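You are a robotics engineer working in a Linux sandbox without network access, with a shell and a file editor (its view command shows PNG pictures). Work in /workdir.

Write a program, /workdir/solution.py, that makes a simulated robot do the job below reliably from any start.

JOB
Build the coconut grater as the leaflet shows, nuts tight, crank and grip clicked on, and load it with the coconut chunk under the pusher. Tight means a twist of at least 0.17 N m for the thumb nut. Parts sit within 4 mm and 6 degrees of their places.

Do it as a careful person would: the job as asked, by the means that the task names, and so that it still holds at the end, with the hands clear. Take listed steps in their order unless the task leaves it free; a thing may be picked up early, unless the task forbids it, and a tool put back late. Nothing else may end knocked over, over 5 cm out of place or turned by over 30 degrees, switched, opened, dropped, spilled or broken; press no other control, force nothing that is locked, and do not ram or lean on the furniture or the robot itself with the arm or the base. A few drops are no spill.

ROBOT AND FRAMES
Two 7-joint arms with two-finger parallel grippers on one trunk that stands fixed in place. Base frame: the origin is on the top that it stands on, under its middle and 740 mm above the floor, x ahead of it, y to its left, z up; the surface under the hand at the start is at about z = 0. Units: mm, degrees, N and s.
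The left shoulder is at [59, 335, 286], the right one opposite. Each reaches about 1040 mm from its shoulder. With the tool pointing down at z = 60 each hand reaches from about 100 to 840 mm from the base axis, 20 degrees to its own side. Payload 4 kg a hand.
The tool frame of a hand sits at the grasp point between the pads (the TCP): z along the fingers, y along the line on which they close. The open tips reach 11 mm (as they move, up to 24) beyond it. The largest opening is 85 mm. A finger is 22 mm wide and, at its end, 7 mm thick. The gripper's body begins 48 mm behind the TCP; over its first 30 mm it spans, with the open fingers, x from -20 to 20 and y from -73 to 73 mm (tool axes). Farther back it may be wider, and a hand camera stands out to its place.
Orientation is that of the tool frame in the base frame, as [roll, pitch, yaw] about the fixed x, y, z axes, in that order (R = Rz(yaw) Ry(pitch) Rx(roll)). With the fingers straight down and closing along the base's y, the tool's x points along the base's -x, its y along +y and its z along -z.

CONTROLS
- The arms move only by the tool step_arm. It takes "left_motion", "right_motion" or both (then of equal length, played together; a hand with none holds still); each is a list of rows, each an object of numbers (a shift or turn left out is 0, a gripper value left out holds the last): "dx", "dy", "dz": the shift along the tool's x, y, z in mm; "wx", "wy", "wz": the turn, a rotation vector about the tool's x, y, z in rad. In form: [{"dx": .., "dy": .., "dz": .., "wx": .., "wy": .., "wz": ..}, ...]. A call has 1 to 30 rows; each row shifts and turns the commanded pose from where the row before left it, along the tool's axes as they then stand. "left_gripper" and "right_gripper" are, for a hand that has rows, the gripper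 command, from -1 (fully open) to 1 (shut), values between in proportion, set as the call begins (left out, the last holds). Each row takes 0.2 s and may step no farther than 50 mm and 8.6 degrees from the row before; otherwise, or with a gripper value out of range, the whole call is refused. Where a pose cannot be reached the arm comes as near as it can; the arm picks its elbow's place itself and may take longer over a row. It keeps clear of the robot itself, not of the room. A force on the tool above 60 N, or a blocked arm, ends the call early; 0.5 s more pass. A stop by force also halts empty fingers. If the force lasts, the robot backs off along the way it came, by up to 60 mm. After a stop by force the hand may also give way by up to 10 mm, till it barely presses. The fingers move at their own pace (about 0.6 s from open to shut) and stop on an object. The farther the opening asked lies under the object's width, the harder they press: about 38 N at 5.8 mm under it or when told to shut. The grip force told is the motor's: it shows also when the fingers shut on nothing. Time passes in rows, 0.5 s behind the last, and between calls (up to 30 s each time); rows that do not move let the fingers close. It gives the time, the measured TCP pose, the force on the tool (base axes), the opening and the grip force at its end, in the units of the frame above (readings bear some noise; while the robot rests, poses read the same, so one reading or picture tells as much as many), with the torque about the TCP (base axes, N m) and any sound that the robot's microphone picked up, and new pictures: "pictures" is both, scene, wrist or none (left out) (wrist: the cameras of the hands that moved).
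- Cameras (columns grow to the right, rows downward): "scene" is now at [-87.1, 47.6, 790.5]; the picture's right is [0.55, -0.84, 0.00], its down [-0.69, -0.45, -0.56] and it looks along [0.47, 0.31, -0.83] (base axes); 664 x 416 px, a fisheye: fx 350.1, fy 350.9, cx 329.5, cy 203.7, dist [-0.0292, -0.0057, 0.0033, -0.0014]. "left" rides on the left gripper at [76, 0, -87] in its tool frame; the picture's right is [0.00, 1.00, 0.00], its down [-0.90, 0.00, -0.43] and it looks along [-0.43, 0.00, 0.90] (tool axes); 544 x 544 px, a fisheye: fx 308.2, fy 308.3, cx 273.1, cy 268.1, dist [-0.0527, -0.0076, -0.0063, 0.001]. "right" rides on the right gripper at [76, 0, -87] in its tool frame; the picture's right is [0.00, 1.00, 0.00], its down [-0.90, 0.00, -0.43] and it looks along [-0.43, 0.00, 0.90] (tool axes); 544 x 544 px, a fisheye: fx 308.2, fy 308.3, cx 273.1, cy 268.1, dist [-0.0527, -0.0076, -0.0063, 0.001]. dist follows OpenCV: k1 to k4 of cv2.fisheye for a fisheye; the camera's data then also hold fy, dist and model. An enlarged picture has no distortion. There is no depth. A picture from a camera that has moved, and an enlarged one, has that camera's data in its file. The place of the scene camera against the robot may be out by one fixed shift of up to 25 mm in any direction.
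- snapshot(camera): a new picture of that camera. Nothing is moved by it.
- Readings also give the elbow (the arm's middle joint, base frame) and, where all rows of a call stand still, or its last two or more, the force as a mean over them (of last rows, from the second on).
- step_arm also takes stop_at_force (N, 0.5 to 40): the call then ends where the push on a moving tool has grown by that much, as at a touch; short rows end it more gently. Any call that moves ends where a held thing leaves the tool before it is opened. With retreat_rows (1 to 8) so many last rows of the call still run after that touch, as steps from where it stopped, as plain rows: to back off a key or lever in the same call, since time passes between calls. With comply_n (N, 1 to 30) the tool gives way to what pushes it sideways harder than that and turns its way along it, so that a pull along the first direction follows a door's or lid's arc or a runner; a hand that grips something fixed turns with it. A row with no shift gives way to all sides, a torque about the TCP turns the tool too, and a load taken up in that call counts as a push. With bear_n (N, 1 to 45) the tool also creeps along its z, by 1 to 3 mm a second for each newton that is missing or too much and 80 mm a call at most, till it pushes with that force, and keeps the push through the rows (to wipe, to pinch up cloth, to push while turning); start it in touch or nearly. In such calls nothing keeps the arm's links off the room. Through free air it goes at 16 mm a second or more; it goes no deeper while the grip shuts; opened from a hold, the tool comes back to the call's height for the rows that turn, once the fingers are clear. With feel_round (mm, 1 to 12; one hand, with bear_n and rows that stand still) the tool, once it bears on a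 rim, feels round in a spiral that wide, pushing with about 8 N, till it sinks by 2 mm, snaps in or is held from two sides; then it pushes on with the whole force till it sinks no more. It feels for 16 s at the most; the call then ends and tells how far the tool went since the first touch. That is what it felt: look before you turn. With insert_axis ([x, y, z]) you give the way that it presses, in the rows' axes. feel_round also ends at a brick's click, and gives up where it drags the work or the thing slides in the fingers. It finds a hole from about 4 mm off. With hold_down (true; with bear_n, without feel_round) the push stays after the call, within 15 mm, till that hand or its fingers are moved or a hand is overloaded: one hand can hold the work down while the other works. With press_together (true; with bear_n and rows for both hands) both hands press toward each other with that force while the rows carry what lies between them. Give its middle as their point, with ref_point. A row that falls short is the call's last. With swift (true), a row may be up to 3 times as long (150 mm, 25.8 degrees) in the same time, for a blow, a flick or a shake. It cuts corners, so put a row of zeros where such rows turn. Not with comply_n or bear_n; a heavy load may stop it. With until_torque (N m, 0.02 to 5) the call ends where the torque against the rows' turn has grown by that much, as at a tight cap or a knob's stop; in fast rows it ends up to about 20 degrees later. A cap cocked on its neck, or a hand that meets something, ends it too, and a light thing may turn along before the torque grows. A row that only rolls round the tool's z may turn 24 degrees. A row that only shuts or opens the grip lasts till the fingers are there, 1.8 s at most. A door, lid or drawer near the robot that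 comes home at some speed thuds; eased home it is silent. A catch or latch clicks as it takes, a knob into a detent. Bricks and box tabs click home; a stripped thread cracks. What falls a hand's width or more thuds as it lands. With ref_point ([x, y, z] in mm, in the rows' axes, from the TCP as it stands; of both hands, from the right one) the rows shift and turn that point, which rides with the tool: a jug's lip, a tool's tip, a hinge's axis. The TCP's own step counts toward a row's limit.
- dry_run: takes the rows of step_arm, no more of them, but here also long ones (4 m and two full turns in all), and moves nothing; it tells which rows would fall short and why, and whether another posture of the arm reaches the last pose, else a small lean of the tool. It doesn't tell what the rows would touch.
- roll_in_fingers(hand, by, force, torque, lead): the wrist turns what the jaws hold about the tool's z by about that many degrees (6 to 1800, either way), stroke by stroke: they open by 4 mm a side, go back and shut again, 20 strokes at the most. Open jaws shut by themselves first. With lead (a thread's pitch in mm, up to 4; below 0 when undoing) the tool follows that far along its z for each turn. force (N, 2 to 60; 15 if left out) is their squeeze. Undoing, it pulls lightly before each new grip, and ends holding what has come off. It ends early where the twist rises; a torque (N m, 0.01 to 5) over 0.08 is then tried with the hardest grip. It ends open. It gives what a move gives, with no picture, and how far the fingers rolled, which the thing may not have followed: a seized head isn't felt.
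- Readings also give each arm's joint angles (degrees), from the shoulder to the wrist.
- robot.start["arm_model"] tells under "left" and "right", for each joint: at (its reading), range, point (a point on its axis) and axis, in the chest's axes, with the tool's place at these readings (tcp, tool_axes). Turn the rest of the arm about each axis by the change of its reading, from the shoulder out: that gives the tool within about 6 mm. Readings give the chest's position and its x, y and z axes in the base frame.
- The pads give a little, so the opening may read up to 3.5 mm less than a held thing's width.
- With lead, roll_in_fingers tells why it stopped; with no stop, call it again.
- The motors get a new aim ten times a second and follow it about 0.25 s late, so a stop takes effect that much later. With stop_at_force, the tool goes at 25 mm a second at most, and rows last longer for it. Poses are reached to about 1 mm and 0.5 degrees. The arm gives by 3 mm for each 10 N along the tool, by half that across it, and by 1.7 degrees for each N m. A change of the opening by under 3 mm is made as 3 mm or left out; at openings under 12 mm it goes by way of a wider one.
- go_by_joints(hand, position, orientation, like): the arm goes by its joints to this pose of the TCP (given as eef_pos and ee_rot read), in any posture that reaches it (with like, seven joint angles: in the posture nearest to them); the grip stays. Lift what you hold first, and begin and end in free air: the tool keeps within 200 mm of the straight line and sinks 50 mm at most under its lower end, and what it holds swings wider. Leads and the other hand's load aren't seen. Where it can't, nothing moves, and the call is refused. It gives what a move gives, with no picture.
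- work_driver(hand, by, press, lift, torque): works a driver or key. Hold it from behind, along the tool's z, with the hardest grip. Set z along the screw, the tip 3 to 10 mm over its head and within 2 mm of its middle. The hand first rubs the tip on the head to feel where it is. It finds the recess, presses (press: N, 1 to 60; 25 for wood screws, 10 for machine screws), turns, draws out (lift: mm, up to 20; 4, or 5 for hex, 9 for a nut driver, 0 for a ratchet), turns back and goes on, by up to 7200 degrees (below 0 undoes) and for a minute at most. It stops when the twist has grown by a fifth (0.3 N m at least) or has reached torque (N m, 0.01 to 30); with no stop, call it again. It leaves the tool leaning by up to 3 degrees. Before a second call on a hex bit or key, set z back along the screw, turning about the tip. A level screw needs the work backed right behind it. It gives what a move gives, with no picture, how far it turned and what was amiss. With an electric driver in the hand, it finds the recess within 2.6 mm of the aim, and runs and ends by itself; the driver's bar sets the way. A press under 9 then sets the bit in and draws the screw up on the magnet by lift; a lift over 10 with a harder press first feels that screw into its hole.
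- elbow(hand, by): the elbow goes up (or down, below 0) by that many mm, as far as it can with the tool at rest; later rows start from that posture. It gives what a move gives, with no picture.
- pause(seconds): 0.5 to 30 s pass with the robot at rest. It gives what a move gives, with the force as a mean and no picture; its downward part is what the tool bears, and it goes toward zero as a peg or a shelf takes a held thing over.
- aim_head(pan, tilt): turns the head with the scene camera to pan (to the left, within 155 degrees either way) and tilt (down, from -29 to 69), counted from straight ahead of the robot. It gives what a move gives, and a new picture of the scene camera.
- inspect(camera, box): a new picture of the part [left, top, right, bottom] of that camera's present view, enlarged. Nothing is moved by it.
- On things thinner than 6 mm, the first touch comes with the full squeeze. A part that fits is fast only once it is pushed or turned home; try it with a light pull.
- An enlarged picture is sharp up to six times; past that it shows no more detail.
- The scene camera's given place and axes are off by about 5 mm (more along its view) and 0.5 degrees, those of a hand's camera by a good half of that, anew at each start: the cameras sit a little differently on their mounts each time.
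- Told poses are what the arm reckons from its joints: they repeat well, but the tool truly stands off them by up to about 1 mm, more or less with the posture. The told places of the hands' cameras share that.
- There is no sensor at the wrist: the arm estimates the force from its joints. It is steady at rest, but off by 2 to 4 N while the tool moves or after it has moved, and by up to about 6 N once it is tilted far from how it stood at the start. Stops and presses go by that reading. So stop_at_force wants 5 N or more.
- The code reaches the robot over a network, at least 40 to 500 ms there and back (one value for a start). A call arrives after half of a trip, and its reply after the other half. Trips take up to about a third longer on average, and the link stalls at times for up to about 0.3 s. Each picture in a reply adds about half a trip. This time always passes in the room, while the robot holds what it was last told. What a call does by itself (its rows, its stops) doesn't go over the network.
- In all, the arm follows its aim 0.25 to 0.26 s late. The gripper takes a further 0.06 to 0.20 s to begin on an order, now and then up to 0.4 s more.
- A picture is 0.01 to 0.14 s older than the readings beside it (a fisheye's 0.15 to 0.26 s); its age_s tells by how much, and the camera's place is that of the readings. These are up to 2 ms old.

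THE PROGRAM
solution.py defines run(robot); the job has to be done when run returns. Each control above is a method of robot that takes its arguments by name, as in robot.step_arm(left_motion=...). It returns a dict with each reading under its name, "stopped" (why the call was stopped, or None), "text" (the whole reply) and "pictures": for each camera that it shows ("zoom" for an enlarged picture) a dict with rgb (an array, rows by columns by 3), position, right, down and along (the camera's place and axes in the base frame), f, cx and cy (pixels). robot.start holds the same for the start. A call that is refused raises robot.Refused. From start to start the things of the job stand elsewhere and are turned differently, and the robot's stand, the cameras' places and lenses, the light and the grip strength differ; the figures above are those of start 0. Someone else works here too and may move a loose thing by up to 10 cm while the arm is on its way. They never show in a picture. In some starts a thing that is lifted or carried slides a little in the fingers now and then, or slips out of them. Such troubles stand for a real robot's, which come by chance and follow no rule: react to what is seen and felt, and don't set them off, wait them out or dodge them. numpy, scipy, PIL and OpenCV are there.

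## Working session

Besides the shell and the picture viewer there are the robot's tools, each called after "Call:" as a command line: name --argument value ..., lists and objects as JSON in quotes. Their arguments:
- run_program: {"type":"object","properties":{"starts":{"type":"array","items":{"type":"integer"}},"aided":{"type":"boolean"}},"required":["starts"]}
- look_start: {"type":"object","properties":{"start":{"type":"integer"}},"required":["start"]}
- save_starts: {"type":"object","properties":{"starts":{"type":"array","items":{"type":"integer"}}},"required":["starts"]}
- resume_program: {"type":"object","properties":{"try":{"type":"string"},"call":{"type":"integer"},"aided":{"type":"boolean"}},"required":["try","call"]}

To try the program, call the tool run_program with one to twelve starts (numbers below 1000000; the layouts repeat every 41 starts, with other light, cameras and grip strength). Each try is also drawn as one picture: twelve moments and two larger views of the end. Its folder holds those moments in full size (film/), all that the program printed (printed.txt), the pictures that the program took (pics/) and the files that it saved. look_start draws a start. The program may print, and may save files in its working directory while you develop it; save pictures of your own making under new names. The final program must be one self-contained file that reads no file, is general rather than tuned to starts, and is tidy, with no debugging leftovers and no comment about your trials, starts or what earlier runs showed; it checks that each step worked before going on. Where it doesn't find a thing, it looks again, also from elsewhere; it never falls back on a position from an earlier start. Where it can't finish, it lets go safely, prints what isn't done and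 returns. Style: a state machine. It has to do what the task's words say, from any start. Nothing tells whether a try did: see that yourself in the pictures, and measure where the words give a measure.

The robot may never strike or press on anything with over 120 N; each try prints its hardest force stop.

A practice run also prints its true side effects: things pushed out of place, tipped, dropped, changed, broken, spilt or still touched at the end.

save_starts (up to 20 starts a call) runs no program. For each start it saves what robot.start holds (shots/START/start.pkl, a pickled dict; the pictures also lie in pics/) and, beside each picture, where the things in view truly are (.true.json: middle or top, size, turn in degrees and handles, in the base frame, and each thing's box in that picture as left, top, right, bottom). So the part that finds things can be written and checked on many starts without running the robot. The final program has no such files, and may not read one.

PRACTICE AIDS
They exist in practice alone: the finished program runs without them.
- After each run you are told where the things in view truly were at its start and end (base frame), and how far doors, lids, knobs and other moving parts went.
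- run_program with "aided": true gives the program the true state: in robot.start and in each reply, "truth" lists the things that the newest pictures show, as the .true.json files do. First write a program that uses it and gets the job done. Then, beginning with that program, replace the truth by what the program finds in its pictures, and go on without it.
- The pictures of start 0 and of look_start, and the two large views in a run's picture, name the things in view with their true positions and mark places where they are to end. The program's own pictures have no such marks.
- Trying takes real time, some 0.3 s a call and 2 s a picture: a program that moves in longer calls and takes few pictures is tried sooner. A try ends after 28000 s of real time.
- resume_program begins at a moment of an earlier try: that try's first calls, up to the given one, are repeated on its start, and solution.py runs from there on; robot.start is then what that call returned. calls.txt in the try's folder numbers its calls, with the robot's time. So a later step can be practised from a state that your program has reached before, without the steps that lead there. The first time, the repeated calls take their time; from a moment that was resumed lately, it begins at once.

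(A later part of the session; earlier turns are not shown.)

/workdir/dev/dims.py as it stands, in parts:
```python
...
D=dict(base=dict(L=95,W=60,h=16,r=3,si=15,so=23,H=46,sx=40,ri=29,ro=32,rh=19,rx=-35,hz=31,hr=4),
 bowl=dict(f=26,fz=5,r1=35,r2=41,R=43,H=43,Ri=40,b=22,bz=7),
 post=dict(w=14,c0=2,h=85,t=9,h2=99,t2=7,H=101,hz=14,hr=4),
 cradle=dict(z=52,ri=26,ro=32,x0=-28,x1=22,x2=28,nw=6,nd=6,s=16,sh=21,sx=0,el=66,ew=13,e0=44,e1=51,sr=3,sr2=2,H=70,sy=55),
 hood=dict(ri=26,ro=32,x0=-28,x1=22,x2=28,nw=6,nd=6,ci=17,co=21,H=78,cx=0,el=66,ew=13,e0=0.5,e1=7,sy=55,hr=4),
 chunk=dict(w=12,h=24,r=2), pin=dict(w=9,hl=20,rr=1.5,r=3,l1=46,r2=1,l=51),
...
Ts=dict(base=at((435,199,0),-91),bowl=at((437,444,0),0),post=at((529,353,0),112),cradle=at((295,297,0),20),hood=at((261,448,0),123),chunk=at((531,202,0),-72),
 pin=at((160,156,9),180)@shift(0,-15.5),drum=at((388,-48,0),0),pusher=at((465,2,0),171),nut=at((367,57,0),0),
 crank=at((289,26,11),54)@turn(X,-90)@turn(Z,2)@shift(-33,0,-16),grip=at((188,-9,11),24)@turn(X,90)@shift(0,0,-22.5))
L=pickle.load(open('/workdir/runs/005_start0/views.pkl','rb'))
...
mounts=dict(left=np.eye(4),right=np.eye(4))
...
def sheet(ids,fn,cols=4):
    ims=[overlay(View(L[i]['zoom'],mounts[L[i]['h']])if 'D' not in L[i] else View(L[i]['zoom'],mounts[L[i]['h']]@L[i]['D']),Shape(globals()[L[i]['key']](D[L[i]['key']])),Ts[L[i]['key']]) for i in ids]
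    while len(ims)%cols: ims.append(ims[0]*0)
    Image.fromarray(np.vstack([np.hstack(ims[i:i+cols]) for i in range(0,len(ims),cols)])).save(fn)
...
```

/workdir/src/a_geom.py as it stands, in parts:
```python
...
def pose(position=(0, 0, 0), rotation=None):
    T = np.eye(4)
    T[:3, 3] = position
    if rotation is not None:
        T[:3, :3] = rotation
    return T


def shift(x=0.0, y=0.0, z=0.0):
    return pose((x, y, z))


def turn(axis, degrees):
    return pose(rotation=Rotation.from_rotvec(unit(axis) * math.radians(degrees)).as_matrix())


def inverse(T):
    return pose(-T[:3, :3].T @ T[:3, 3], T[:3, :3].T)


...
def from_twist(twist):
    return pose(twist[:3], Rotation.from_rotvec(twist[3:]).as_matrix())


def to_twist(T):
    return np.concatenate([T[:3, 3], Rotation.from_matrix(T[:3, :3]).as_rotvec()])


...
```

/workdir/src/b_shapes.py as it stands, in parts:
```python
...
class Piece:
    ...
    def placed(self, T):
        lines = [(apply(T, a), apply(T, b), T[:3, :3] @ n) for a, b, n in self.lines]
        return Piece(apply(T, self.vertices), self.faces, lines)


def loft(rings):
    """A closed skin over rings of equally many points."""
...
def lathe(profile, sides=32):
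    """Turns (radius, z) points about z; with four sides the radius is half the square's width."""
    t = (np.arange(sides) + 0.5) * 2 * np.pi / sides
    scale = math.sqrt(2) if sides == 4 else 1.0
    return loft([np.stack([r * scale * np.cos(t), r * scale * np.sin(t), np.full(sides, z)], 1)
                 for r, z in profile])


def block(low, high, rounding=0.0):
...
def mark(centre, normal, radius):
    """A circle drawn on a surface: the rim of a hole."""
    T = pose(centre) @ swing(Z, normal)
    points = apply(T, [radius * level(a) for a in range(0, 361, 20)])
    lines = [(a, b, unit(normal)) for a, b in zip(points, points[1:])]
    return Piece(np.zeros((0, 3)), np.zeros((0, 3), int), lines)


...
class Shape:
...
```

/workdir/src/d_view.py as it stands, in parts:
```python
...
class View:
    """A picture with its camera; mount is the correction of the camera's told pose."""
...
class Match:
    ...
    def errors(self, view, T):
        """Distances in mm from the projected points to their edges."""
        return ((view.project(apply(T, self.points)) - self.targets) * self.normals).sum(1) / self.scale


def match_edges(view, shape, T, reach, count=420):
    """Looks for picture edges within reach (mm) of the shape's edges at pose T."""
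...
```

View /workdir/pics/a.png

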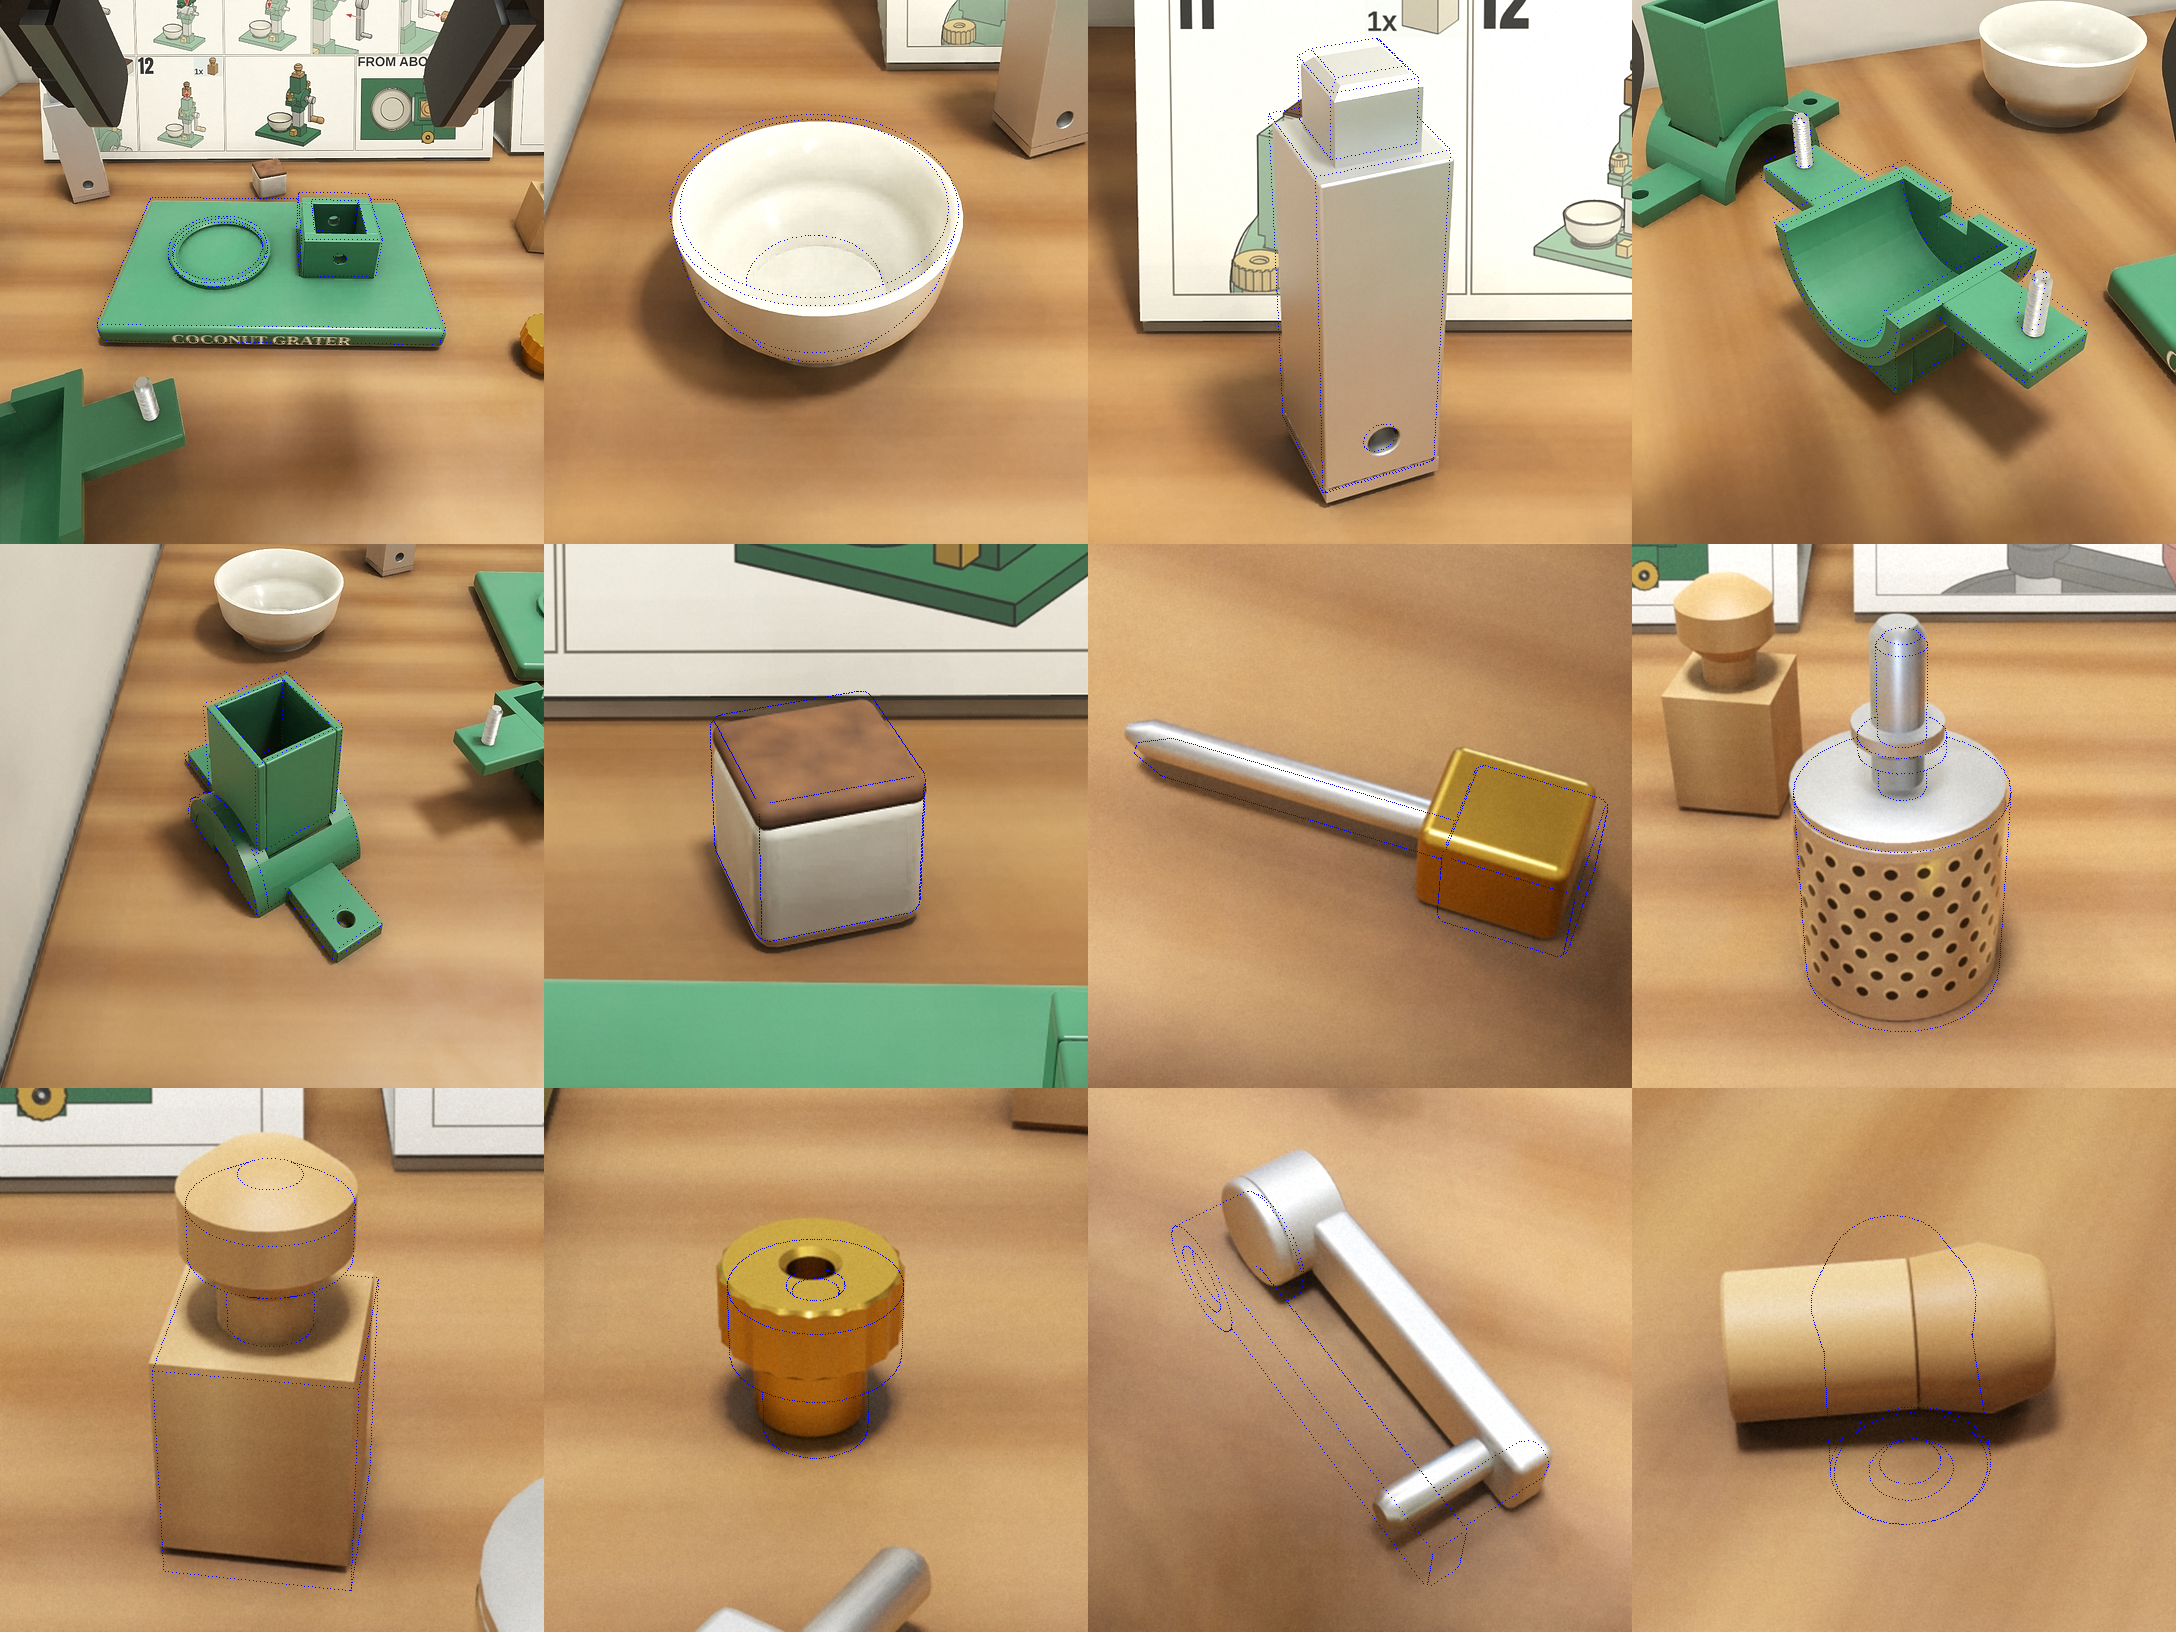

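```bash
cd /workdir; sed -i "s/crank=at((289,26,11),54)@turn(X,-90)@turn(Z,2)@shift(-33,0,-16),grip=at((188,-9,11),24)@turn(X,90)@shift(0,0,-22.5))/crank=at((289,26,11),54)@turn(X,90)@turn(Z,-2)@shift(-33,0,-16),grip=at((188,-9,11),204)@turn(Y,88)@shift(0,0,-22.5))/" dev/dims.py
cat > dev/fitdims.py <<'EOF'
exec(open('/workdir/dev/dims.py').read().split("if __name__")[0])
import copy
FIX=dict(base=['L','W'],bowl=['fz','bz_'],post=['c0'],cradle=['sh'],hood=[],chunk=[],pin=[],drum=[],pusher=[],nut=[],crank=[],grip=[])
for v in L:
    v['D']=np.eye(4); v['view']=View(v['zoom'])
use=[i for i in range(len(L)) if i not in (25,)]
def run(keys,reach,dims,perview):
    global Ts
    idx={}; n=0; prior=[]; cur=[]
    for h in mounts: idx[h]=n; n+=6; prior+=[3]*3+[0.006]*3; cur+=list(to_twist(mounts[h]))
    for k in keys:
        idx[k]=n; n+=6; free=k in('crank','grip','pin')
        prior+=[5,5,1 if free else 1e-3,0.03 if free else 1e-5,0.03 if free else 1e-5,0.05]; cur+=[0]*6
        for d in D[k]:
            idx[k,d]=n; n+=1; prior.append(1.0 if dims and d not in FIX[k] else 1e-3); cur.append(0)
    ids=[i for i in use if L[i]['key'] in keys]
    for i in ids: idx[i]=n; n+=6; prior+=[0.4*perview+1e-3]*3+[0.0015*perview+1e-6]*3; cur+=list(to_twist(L[i]['D']))
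    prior=np.array(prior); H=np.diag(1/prior**2); g=np.array(cur)/prior**2
    out={}
    for k in keys:
        f=globals()[k]; S=Shape(f(D[k])); Sd={}
        if dims:
            for d in D[k]:
                e=dict(D[k]); e[d]+=0.01; Sd[d]=Shape(f(e))
        for i in ids:
            if L[i]['key']!=k: continue
            v=L[i]['view']; v.pose=v.told@mounts[L[i]['h']]@L[i]['D']; T=Ts[k]
            m=match_edges(v,S,T,reach,700); ed,t=S.last_samples; ed=ed[S.last_keep]; t=t[S.last_keep]
            e=m.errors(v,T); J=np.zeros((len(e),n)); P0=v.pose.copy()
            for j in range(6):
                tw=np.zeros(6); tw[j]=0.01 if j<3 else 1e-4
                c=shift(*T[:3,3]); J[:,idx[k]+j]=(m.errors(v,c@from_twist(tw)@inverse(c)@T)-e)/tw[j]
                v.pose=P0@from_twist(tw); J[:,idx[L[i]['h']]+j]=J[:,idx[i]+j]=(m.errors(v,T)-e)/tw[j]; v.pose=P0
            p0=m.points
            for d,s in Sd.items():
                if s.ends.shape!=S.ends.shape: print('topo',k,d); continue
                m.points=s.ends[ed,0]+t[:,None]*(s.ends[ed,1]-s.ends[ed,0]); J[:,idx[k,d]]=(m.errors(v,T)-e)/0.01
            w=m.weights/(1+(e/(0.35*reach))**2)**2/max(0.25*reach,0.3)**2*0.3
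            H+=J.T@(J*w[:,None]); g+=J.T@(w*e); out[i]=float((m.weights*(abs(e)<0.4)).mean())
    x=-np.linalg.solve(H,g)
    for h in mounts: mounts[h]=mounts[h]@from_twist(x[idx[h]:idx[h]+6])
    for k in keys:
        c=shift(*Ts[k][:3,3]); Ts[k]=c@from_twist(x[idx[k]:idx[k]+6])@inverse(c)@Ts[k]
        for d in D[k]: D[k][d]+=x[idx[k,d]]
    for i in ids: L[i]['D']=L[i]['D']@from_twist(x[idx[i]:idx[i]+6])
    return out
if __name__=='__main__':
    K=list(D)
    for r in (5,4,3,3): run(K,r,False,0.5)
    for r in (3,3,2,2,2,1.5,1.5,1,1,1,0.7,0.7): o=run(K,r,True,1)
    for h in mounts: print(h,to_twist(mounts[h])[:3].round(2),np.degrees(to_twist(mounts[h])[3:]).round(2))
    for k in K:
        print(k,{a:round(float(b),1) for a,b in D[k].items()},Ts[k][:3,3].round(1),Rotation.from_matrix(Ts[k][:3,:3]).as_euler('xyz',degrees=True).round(1),[round(o[i],2) for i in o if L[i]['key']==k])
    print('view err',np.std([to_twist(L[i]['D']) for i in use],0).round(4))
    pickle.dump((D,Ts,mounts,[v['D'] for v in L]),open('/workdir/dev/dims.pkl','wb'))
    sheet([4,8,13,19,24,28,33,37,44,51,57,62],'/workdir/pics/a.png')
EOF
time python3 dev/fitdims.py
```

```text
left [0.47 0.83 2.02] [ 0.01  0.11 -0.05]
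right [-0.99 -1.68 -0.87] [ 0.27 -0.1  -0.02]
base {'L': 95.0, 'W': 60.0, 'h': 15.2, 'r': 4.6, 'si': 14.5, 'so': 21.4, 'H': 44.6, 'sx': 40.1, 'ri': 29.1, 'ro': 31.9, 'rh': 18.7, 'rx': -33.1, 'hz': 31.1, 'hr': 3.5} [435. 200.   0.] [ -0.    0.  -91.1] [0.59, 0.81, 0.69, 0.72, 0.73, 0.77, 0.74]
bowl {'f': 26.6, 'fz': 5.0, 'r1': 37.5, 'r2': 40.9, 'R': 43.2, 'H': 40.9, 'Ri': 40.0, 'b': 22.6, 'bz': 2.7} [436.9 444.2   0. ] [ 0.  0. -1.] [0.56, 0.7, 0.72, 0.63, 0.72]
post {'w': 13.9, 'c0': 2.0, 'h': 84.9, 't': 9.0, 'h2': 98.9, 't2': 7.0, 'H': 101.0, 'hz': 15.8, 'hr': 4.1} [529.2 352.9  -0. ] [  0.   -0.  112.4] [0.96, 0.92, 0.91, 0.95, 0.96]
cradle {'z': 49.6, 'ri': 25.7, 'ro': 32.1, 'x0': -27.9, 'x1': 22.1, 'x2': 27.9, 'nw': 6.9, 'nd': 6.5, 's': 16.6, 'sh': 21.0, 'sx': 0.2, 'el': 66.1, 'ew': 12.1, 'e0': 42.3, 'e1': 49.2, 'sr': 3.0, 'sr2': 2.0, 'H': 69.7, 'sy': 56.0} [294.8 297.4  -0. ] [ 0.   0.  20.1] [0.91, 0.87, 0.9, 0.92, 0.88, 0.87]
hood {'ri': 25.6, 'ro': 31.9, 'x0': -28.0, 'x1': 20.6, 'x2': 28.1, 'nw': 7.1, 'nd': 6.7, 'ci': 17.2, 'co': 20.6, 'H': 77.5, 'cx': -0.1, 'el': 66.1, 'ew': 12.2, 'e0': 0.2, 'e1': 7.7, 'sy': 56.0, 'hr': 3.7} [261.2 448.    0. ] [  0.    0.  122.9] [0.84, 0.77, 0.91]
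chunk {'w': 11.7, 'h': 21.2, 'r': -0.1} [530.8 202.6   0. ] [  0.   -0.  -71.9] [0.94, 0.71, 0.96, 0.74, 0.87, 0.67]
pin {'w': 8.7, 'hl': 20.3, 'rr': -0.1, 'r': 3.5, 'l1': 43.9, 'r2': 1.1, 'l': 52.8} [160.5 171.3   7. ] [  -2.4    0.9 -179.3] [0.72, 0.86, 0.57]
drum {'R': 25.1, 'h': 53.6, 'r': 6.0, 'c0': 65.8, 'cr': 10.6, 'c1': 65.8, 'h2': 90.5, 'r2': 4.3, 'H': 92.9} [387.4 -48.5  -0. ] [ 0.   0.  -1.2] [0.77, 0.85, 0.81, 0.83, 0.86, 0.85, 0.81]
pusher {'w': 16.1, 'h': 39.8, 'n': 8.0, 'nz': 51.0, 'k': 14.1, 'k0': 53.9, 'k1': 64.0, 't': 7.0, 'H': 69.8} [465.2   1.    0. ] [ -0.    0.  170.9] [0.79, 0.91, 0.93, 0.89, 0.86, 0.89, 0.86]
nut {'b': 3.8, 'n': 8.0, 'z': 13.3, 'R': 12.6, 'H': 23.2, 'c': 3.2, 'cz': 21.3} [367.3  56.3   0. ] [0.  0.  0.4] [0.99, 0.98, 0.98, 1.0, 0.97, 0.99, 0.99]
crank {'b': 6.2, 'cz': 1.1, 'c': 7.9, 'R': 12.1, 'h': 18.0, 'w': 7.4, 'a0': -0.3, 'a1': 9.0, 'L': 78.2, 'r': 3.7, 'h2': 30.4, 'r2': 2.7, 'H': 31.1, 'px': 70.4} [256.8   7.6  11.5] [89.7  3.2 54.4] [0.75, 0.81, 0.67, 0.74, 0.79]
grip {'b': 3.7, 'cz': -0.6, 'c': 6.1, 'r': 10.7, 's': 26.4, 'R': 12.2, 'z1': 36.9, 't': 9.1, 'H': 45.8} [208.3   0.6   6.7] [-57.2  83.6 147.2] [0.57, 0.88, 0.82, 0.61, 0.42]
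view err [0.1338 0.1993 0.162  0.0008 0.0005 0.0004]
real	0m21.783s
user	0m39.776s
sys	0m0.687s
```

View /workdir/pics/a.png

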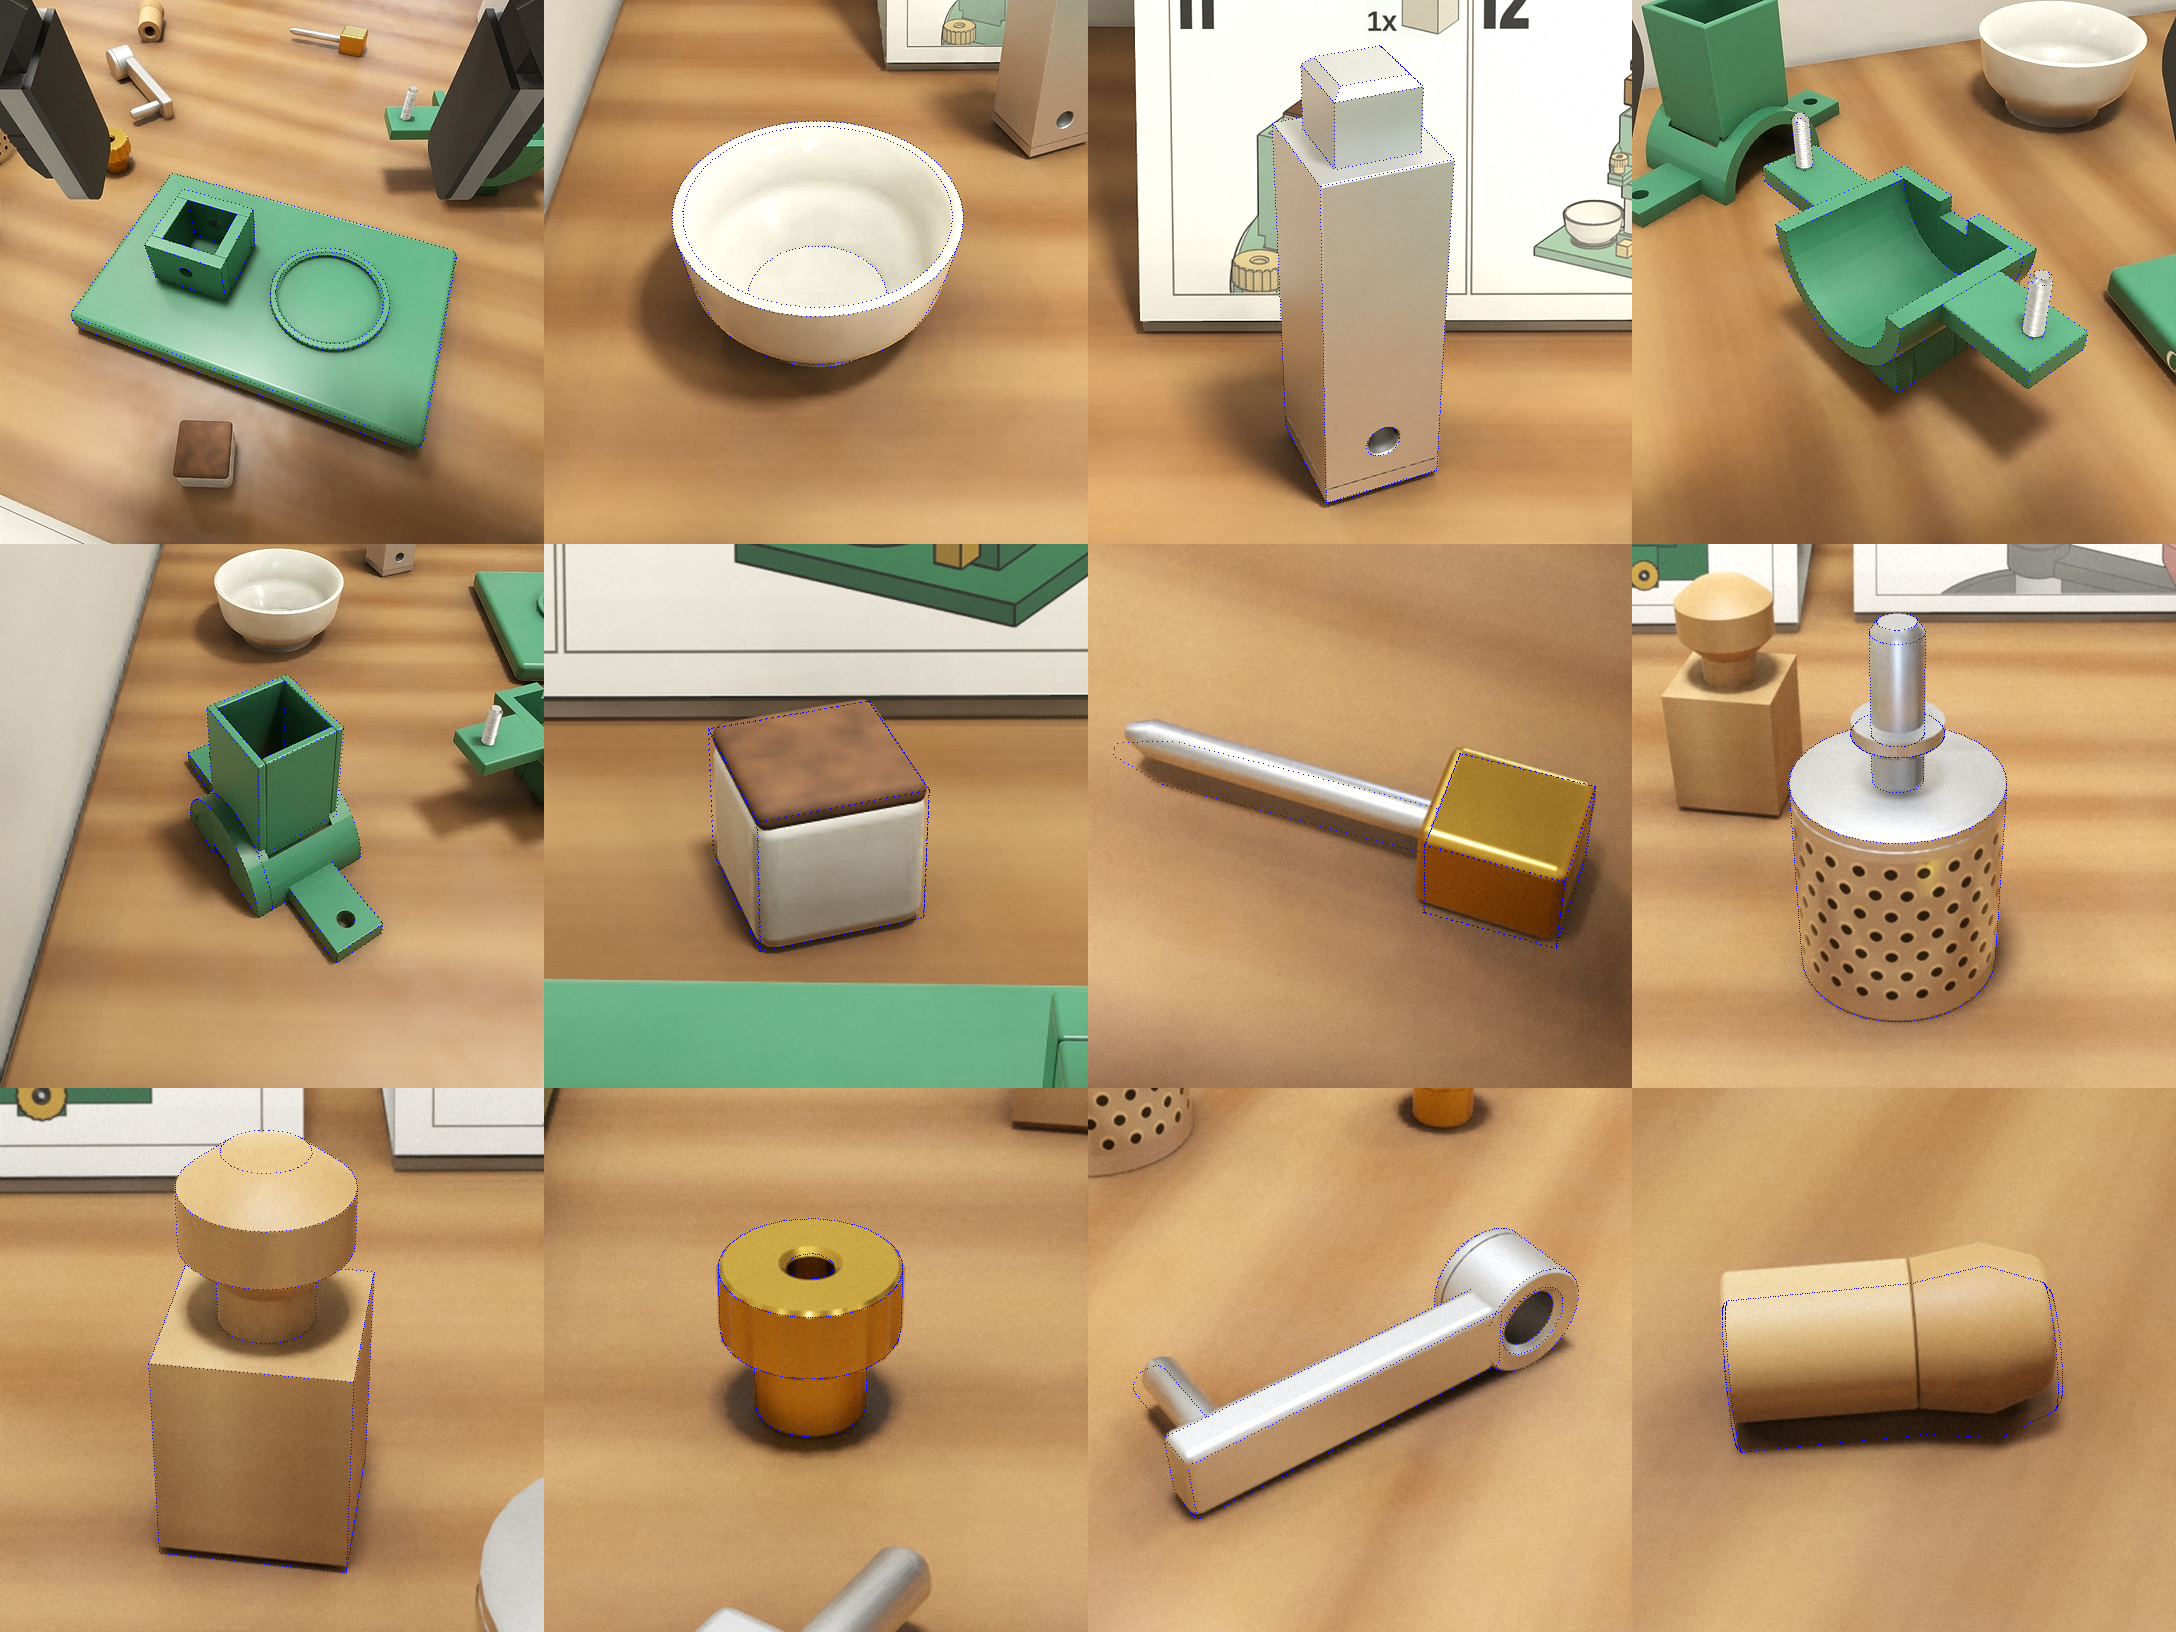

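```bash
cd /workdir; cat > dev/fit2.py <<'EOF'
exec(open('/workdir/dev/fitdims.py').read().split("if __name__=='__main__':\n    K=")[0])
D_,T_,m_,Ds=pickle.load(open('/workdir/dev/dims.pkl','rb'))
D.update(D_); Ts.update(T_); mounts.update(m_)
for v,d in zip(L,Ds):
    if v['key'] not in('pin','grip','crank','chunk'): v['D']=d
def rect(x,y,z): return [(x,y,z),(-x,y,z),(-x,-y,z),(x,-y,z)]
def base(d):
    return [block((-d['L'],-d['W'],0),(d['L'],d['W'],d['h']),d['r']),
      loft([rect(d['si'],d['siy'],d['h']),rect(d['so'],d['soy'],d['h']),rect(d['so'],d['soy'],d['H']),rect(d['si'],d['siy'],d['H']),rect(d['si'],d['siy'],d['h'])]).placed(shift(d['sx'])),
      lathe([(d['ri'],d['h']),(d['ro'],d['h']),(d['ro'],d['rh']),(d['ri'],d['rh']),(d['ri'],d['h'])]).placed(shift(d['rx'])),
      mark((d['sx'],d['soy'],d['hz']),Y,d['hr']),mark((d['sx'],-d['soy'],d['hz']),-Y,d['hr'])]
def chunk(d): return [block((-d['w'],-d['w'],0),(d['w'],d['w'],d['h']),d['r']),block((-d['w'],-d['w'],d['h']),(d['w'],d['w'],d['H']),1.2)]
D['base'].update(h=15,r=3,siy=14.5,soy=21.5,so=22.5,H=45)
D['chunk']=dict(w=12,h=21,r=2,H=24)
D['pin']=dict(w=9,hl=20,rr=1.5,r=3.2,l1=45,r2=1.2,l=51)
D['drum'].update(c0=64,c1=68,cr=10,H=93,h2=91)
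D['grip']=dict(b=4,cz=1.5,c=6,r=11,s=26,R=12,z1=35,t=9,H=45)
D['crank'].update(a0=1,a1=9,w=8,r=4,H=32,h2=30.5,R=12,px=70,L=78)
D['nut'].update(b=3.2,c=4.2,H=24,cz=23,R=12.3)
D['hood'].update(x1=22,co=21,ci=17,H=78)
Ts['pin']=at((160,171.3,9),180.5)
Ts['grip']=at((188,-9,11.5),204)@turn(Y,88.3)@shift(0,0,-22.5)
Ts['crank']=pose((256.6,7.8,12))@turn(Z,54.4)@turn(Y,3)@turn(X,90)
FIX.update(base=['L','W','r'],chunk=['r'],pin=['rr'])
K=list(D)
for r in (1,1,1): run(K,r,False,1)
for r in (1,1,1,0.7,0.7,0.7,0.5,0.5,0.5): o=run(K,r,True,1)
for h in mounts: print(h,to_twist(mounts[h])[:3].round(2),np.degrees(to_twist(mounts[h])[3:]).round(2))
for k in K:
    print(k,{a:round(float(b),1) for a,b in D[k].items()},Ts[k][:3,3].round(1),Rotation.from_matrix(Ts[k][:3,:3]).as_euler('xyz',degrees=True).round(1),Ts[k][2,2].round(3),[round(o[i],2) for i in o if L[i]['key']==k])
pickle.dump((D,Ts,mounts,[v['D'] for v in L]),open('/workdir/dev/dims2.pkl','wb'))
sheet([0,28,33,37,61,57,62,64],'/workdir/pics/a.png')
EOF
time python3 dev/fit2.py
```

```text
left [0.5  0.7  1.58] [-0.04  0.11 -0.05]
right [-1.13 -2.54 -1.26] [ 0.09 -0.08 -0.05]
base {'L': 95.0, 'W': 60.0, 'h': 14.1, 'r': 3.0, 'si': 14.5, 'so': 21.6, 'H': 44.3, 'sx': 40.3, 'ri': 29.1, 'ro': 31.7, 'rh': 18.5, 'rx': -33.1, 'hz': 30.4, 'hr': 3.5, 'siy': 14.5, 'soy': 21.4} [435.  200.1   0. ] [ -0.    0.  -91.1] 1.0 [0.72, 0.73, 0.61, 0.68, 0.72, 0.71, 0.74]
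bowl {'f': 26.4, 'fz': 5.0, 'r1': 37.3, 'r2': 40.8, 'R': 43.3, 'H': 41.3, 'Ri': 40.1, 'b': 22.6, 'bz': 3.1} [436.9 444.1   0. ] [ 0.  0. -1.] 1.0 [0.56, 0.7, 0.73, 0.62, 0.72]
post {'w': 13.9, 'c0': 2.0, 'h': 85.0, 't': 9.0, 'h2': 99.0, 't2': 7.0, 'H': 101.1, 'hz': 15.8, 'hr': 4.1} [529.1 353.   -0. ] [  0.   -0.  112.4] 1.0 [0.96, 0.93, 0.92, 0.95, 0.96]
cradle {'z': 49.6, 'ri': 25.7, 'ro': 32.2, 'x0': -28.0, 'x1': 22.1, 'x2': 28.0, 'nw': 6.8, 'nd': 6.4, 's': 16.7, 'sh': 21.0, 'sx': 0.0, 'el': 66.2, 'ew': 12.2, 'e0': 42.3, 'e1': 49.2, 'sr': 3.1, 'sr2': 2.0, 'H': 69.8, 'sy': 56.1} [294.7 297.4  -0. ] [ 0.   0.  20.1] 1.0 [0.9, 0.86, 0.89, 0.89, 0.87, 0.87]
hood {'ri': 25.6, 'ro': 31.9, 'x0': -28.0, 'x1': 21.9, 'x2': 28.1, 'nw': 7.0, 'nd': 6.7, 'ci': 17.3, 'co': 20.7, 'H': 77.8, 'cx': -0.1, 'el': 66.2, 'ew': 12.2, 'e0': 0.2, 'e1': 7.8, 'sy': 56.1, 'hr': 3.7} [261.2 448.    0. ] [  0.    0.  122.9] 1.0 [0.83, 0.68, 0.91]
chunk {'w': 11.8, 'h': 20.6, 'r': 2.0, 'H': 23.3} [530.7 202.7  -0. ] [  0.  -0. -72.] 1.0 [0.98, 0.91, 0.93, 0.88, 0.8, 0.88]
pin {'w': 8.8, 'hl': 20.8, 'rr': 1.5, 'r': 3.0, 'l1': 46.0, 'r2': 1.2, 'l': 50.6} [160.3 170.9   8.6] [-1.000e-01  2.600e+00  1.798e+02] 0.999 [0.95, 0.83, 0.51]
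drum {'R': 25.2, 'h': 53.1, 'r': 6.0, 'c0': 65.3, 'cr': 10.6, 'c1': 68.8, 'h2': 90.2, 'r2': 4.3, 'H': 92.5} [387.5 -48.5  -0. ] [ 0.   0.  -1.1] 1.0 [0.78, 0.9, 0.88, 0.89, 0.95, 0.94, 0.86]
pusher {'w': 16.1, 'h': 39.7, 'n': 8.0, 'nz': 51.0, 'k': 14.1, 'k0': 53.9, 'k1': 63.9, 't': 8.1, 'H': 68.9} [465.2   1.    0. ] [ -0.   -0.  170.9] 1.0 [0.77, 0.91, 0.92, 0.88, 0.86, 0.9, 0.85]
nut {'b': 3.3, 'n': 8.0, 'z': 12.6, 'R': 12.1, 'H': 23.9, 'c': 4.3, 'cz': 22.7} [367.3  56.3   0. ] [ 0.   0.  -0.4] 1.0 [1.0, 0.92, 0.92, 0.89, 0.95, 0.98, 0.98]
crank {'b': 6.2, 'cz': 1.0, 'c': 7.9, 'R': 12.2, 'h': 17.6, 'w': 8.1, 'a0': 0.0, 'a1': 8.3, 'L': 78.3, 'r': 4.2, 'h2': 29.8, 'r2': 2.5, 'H': 31.5, 'px': 70.6} [257.    7.3  11.3] [88.3  2.8 54.3] 0.03 [0.86, 0.68, 0.77, 0.65, 0.65]
grip {'b': 4.3, 'cz': 1.5, 'c': 5.9, 'r': 10.6, 's': 26.0, 'R': 12.1, 'z1': 36.4, 't': 9.2, 'H': 45.2} [ 2.089e+02 -2.000e-01  1.000e+01] [  32.8   87.2 -122.9] 0.041 [0.9, 0.87, 0.94, 0.93, 0.97]
real	0m16.957s
user	0m30.818s
sys	0m0.503s
```

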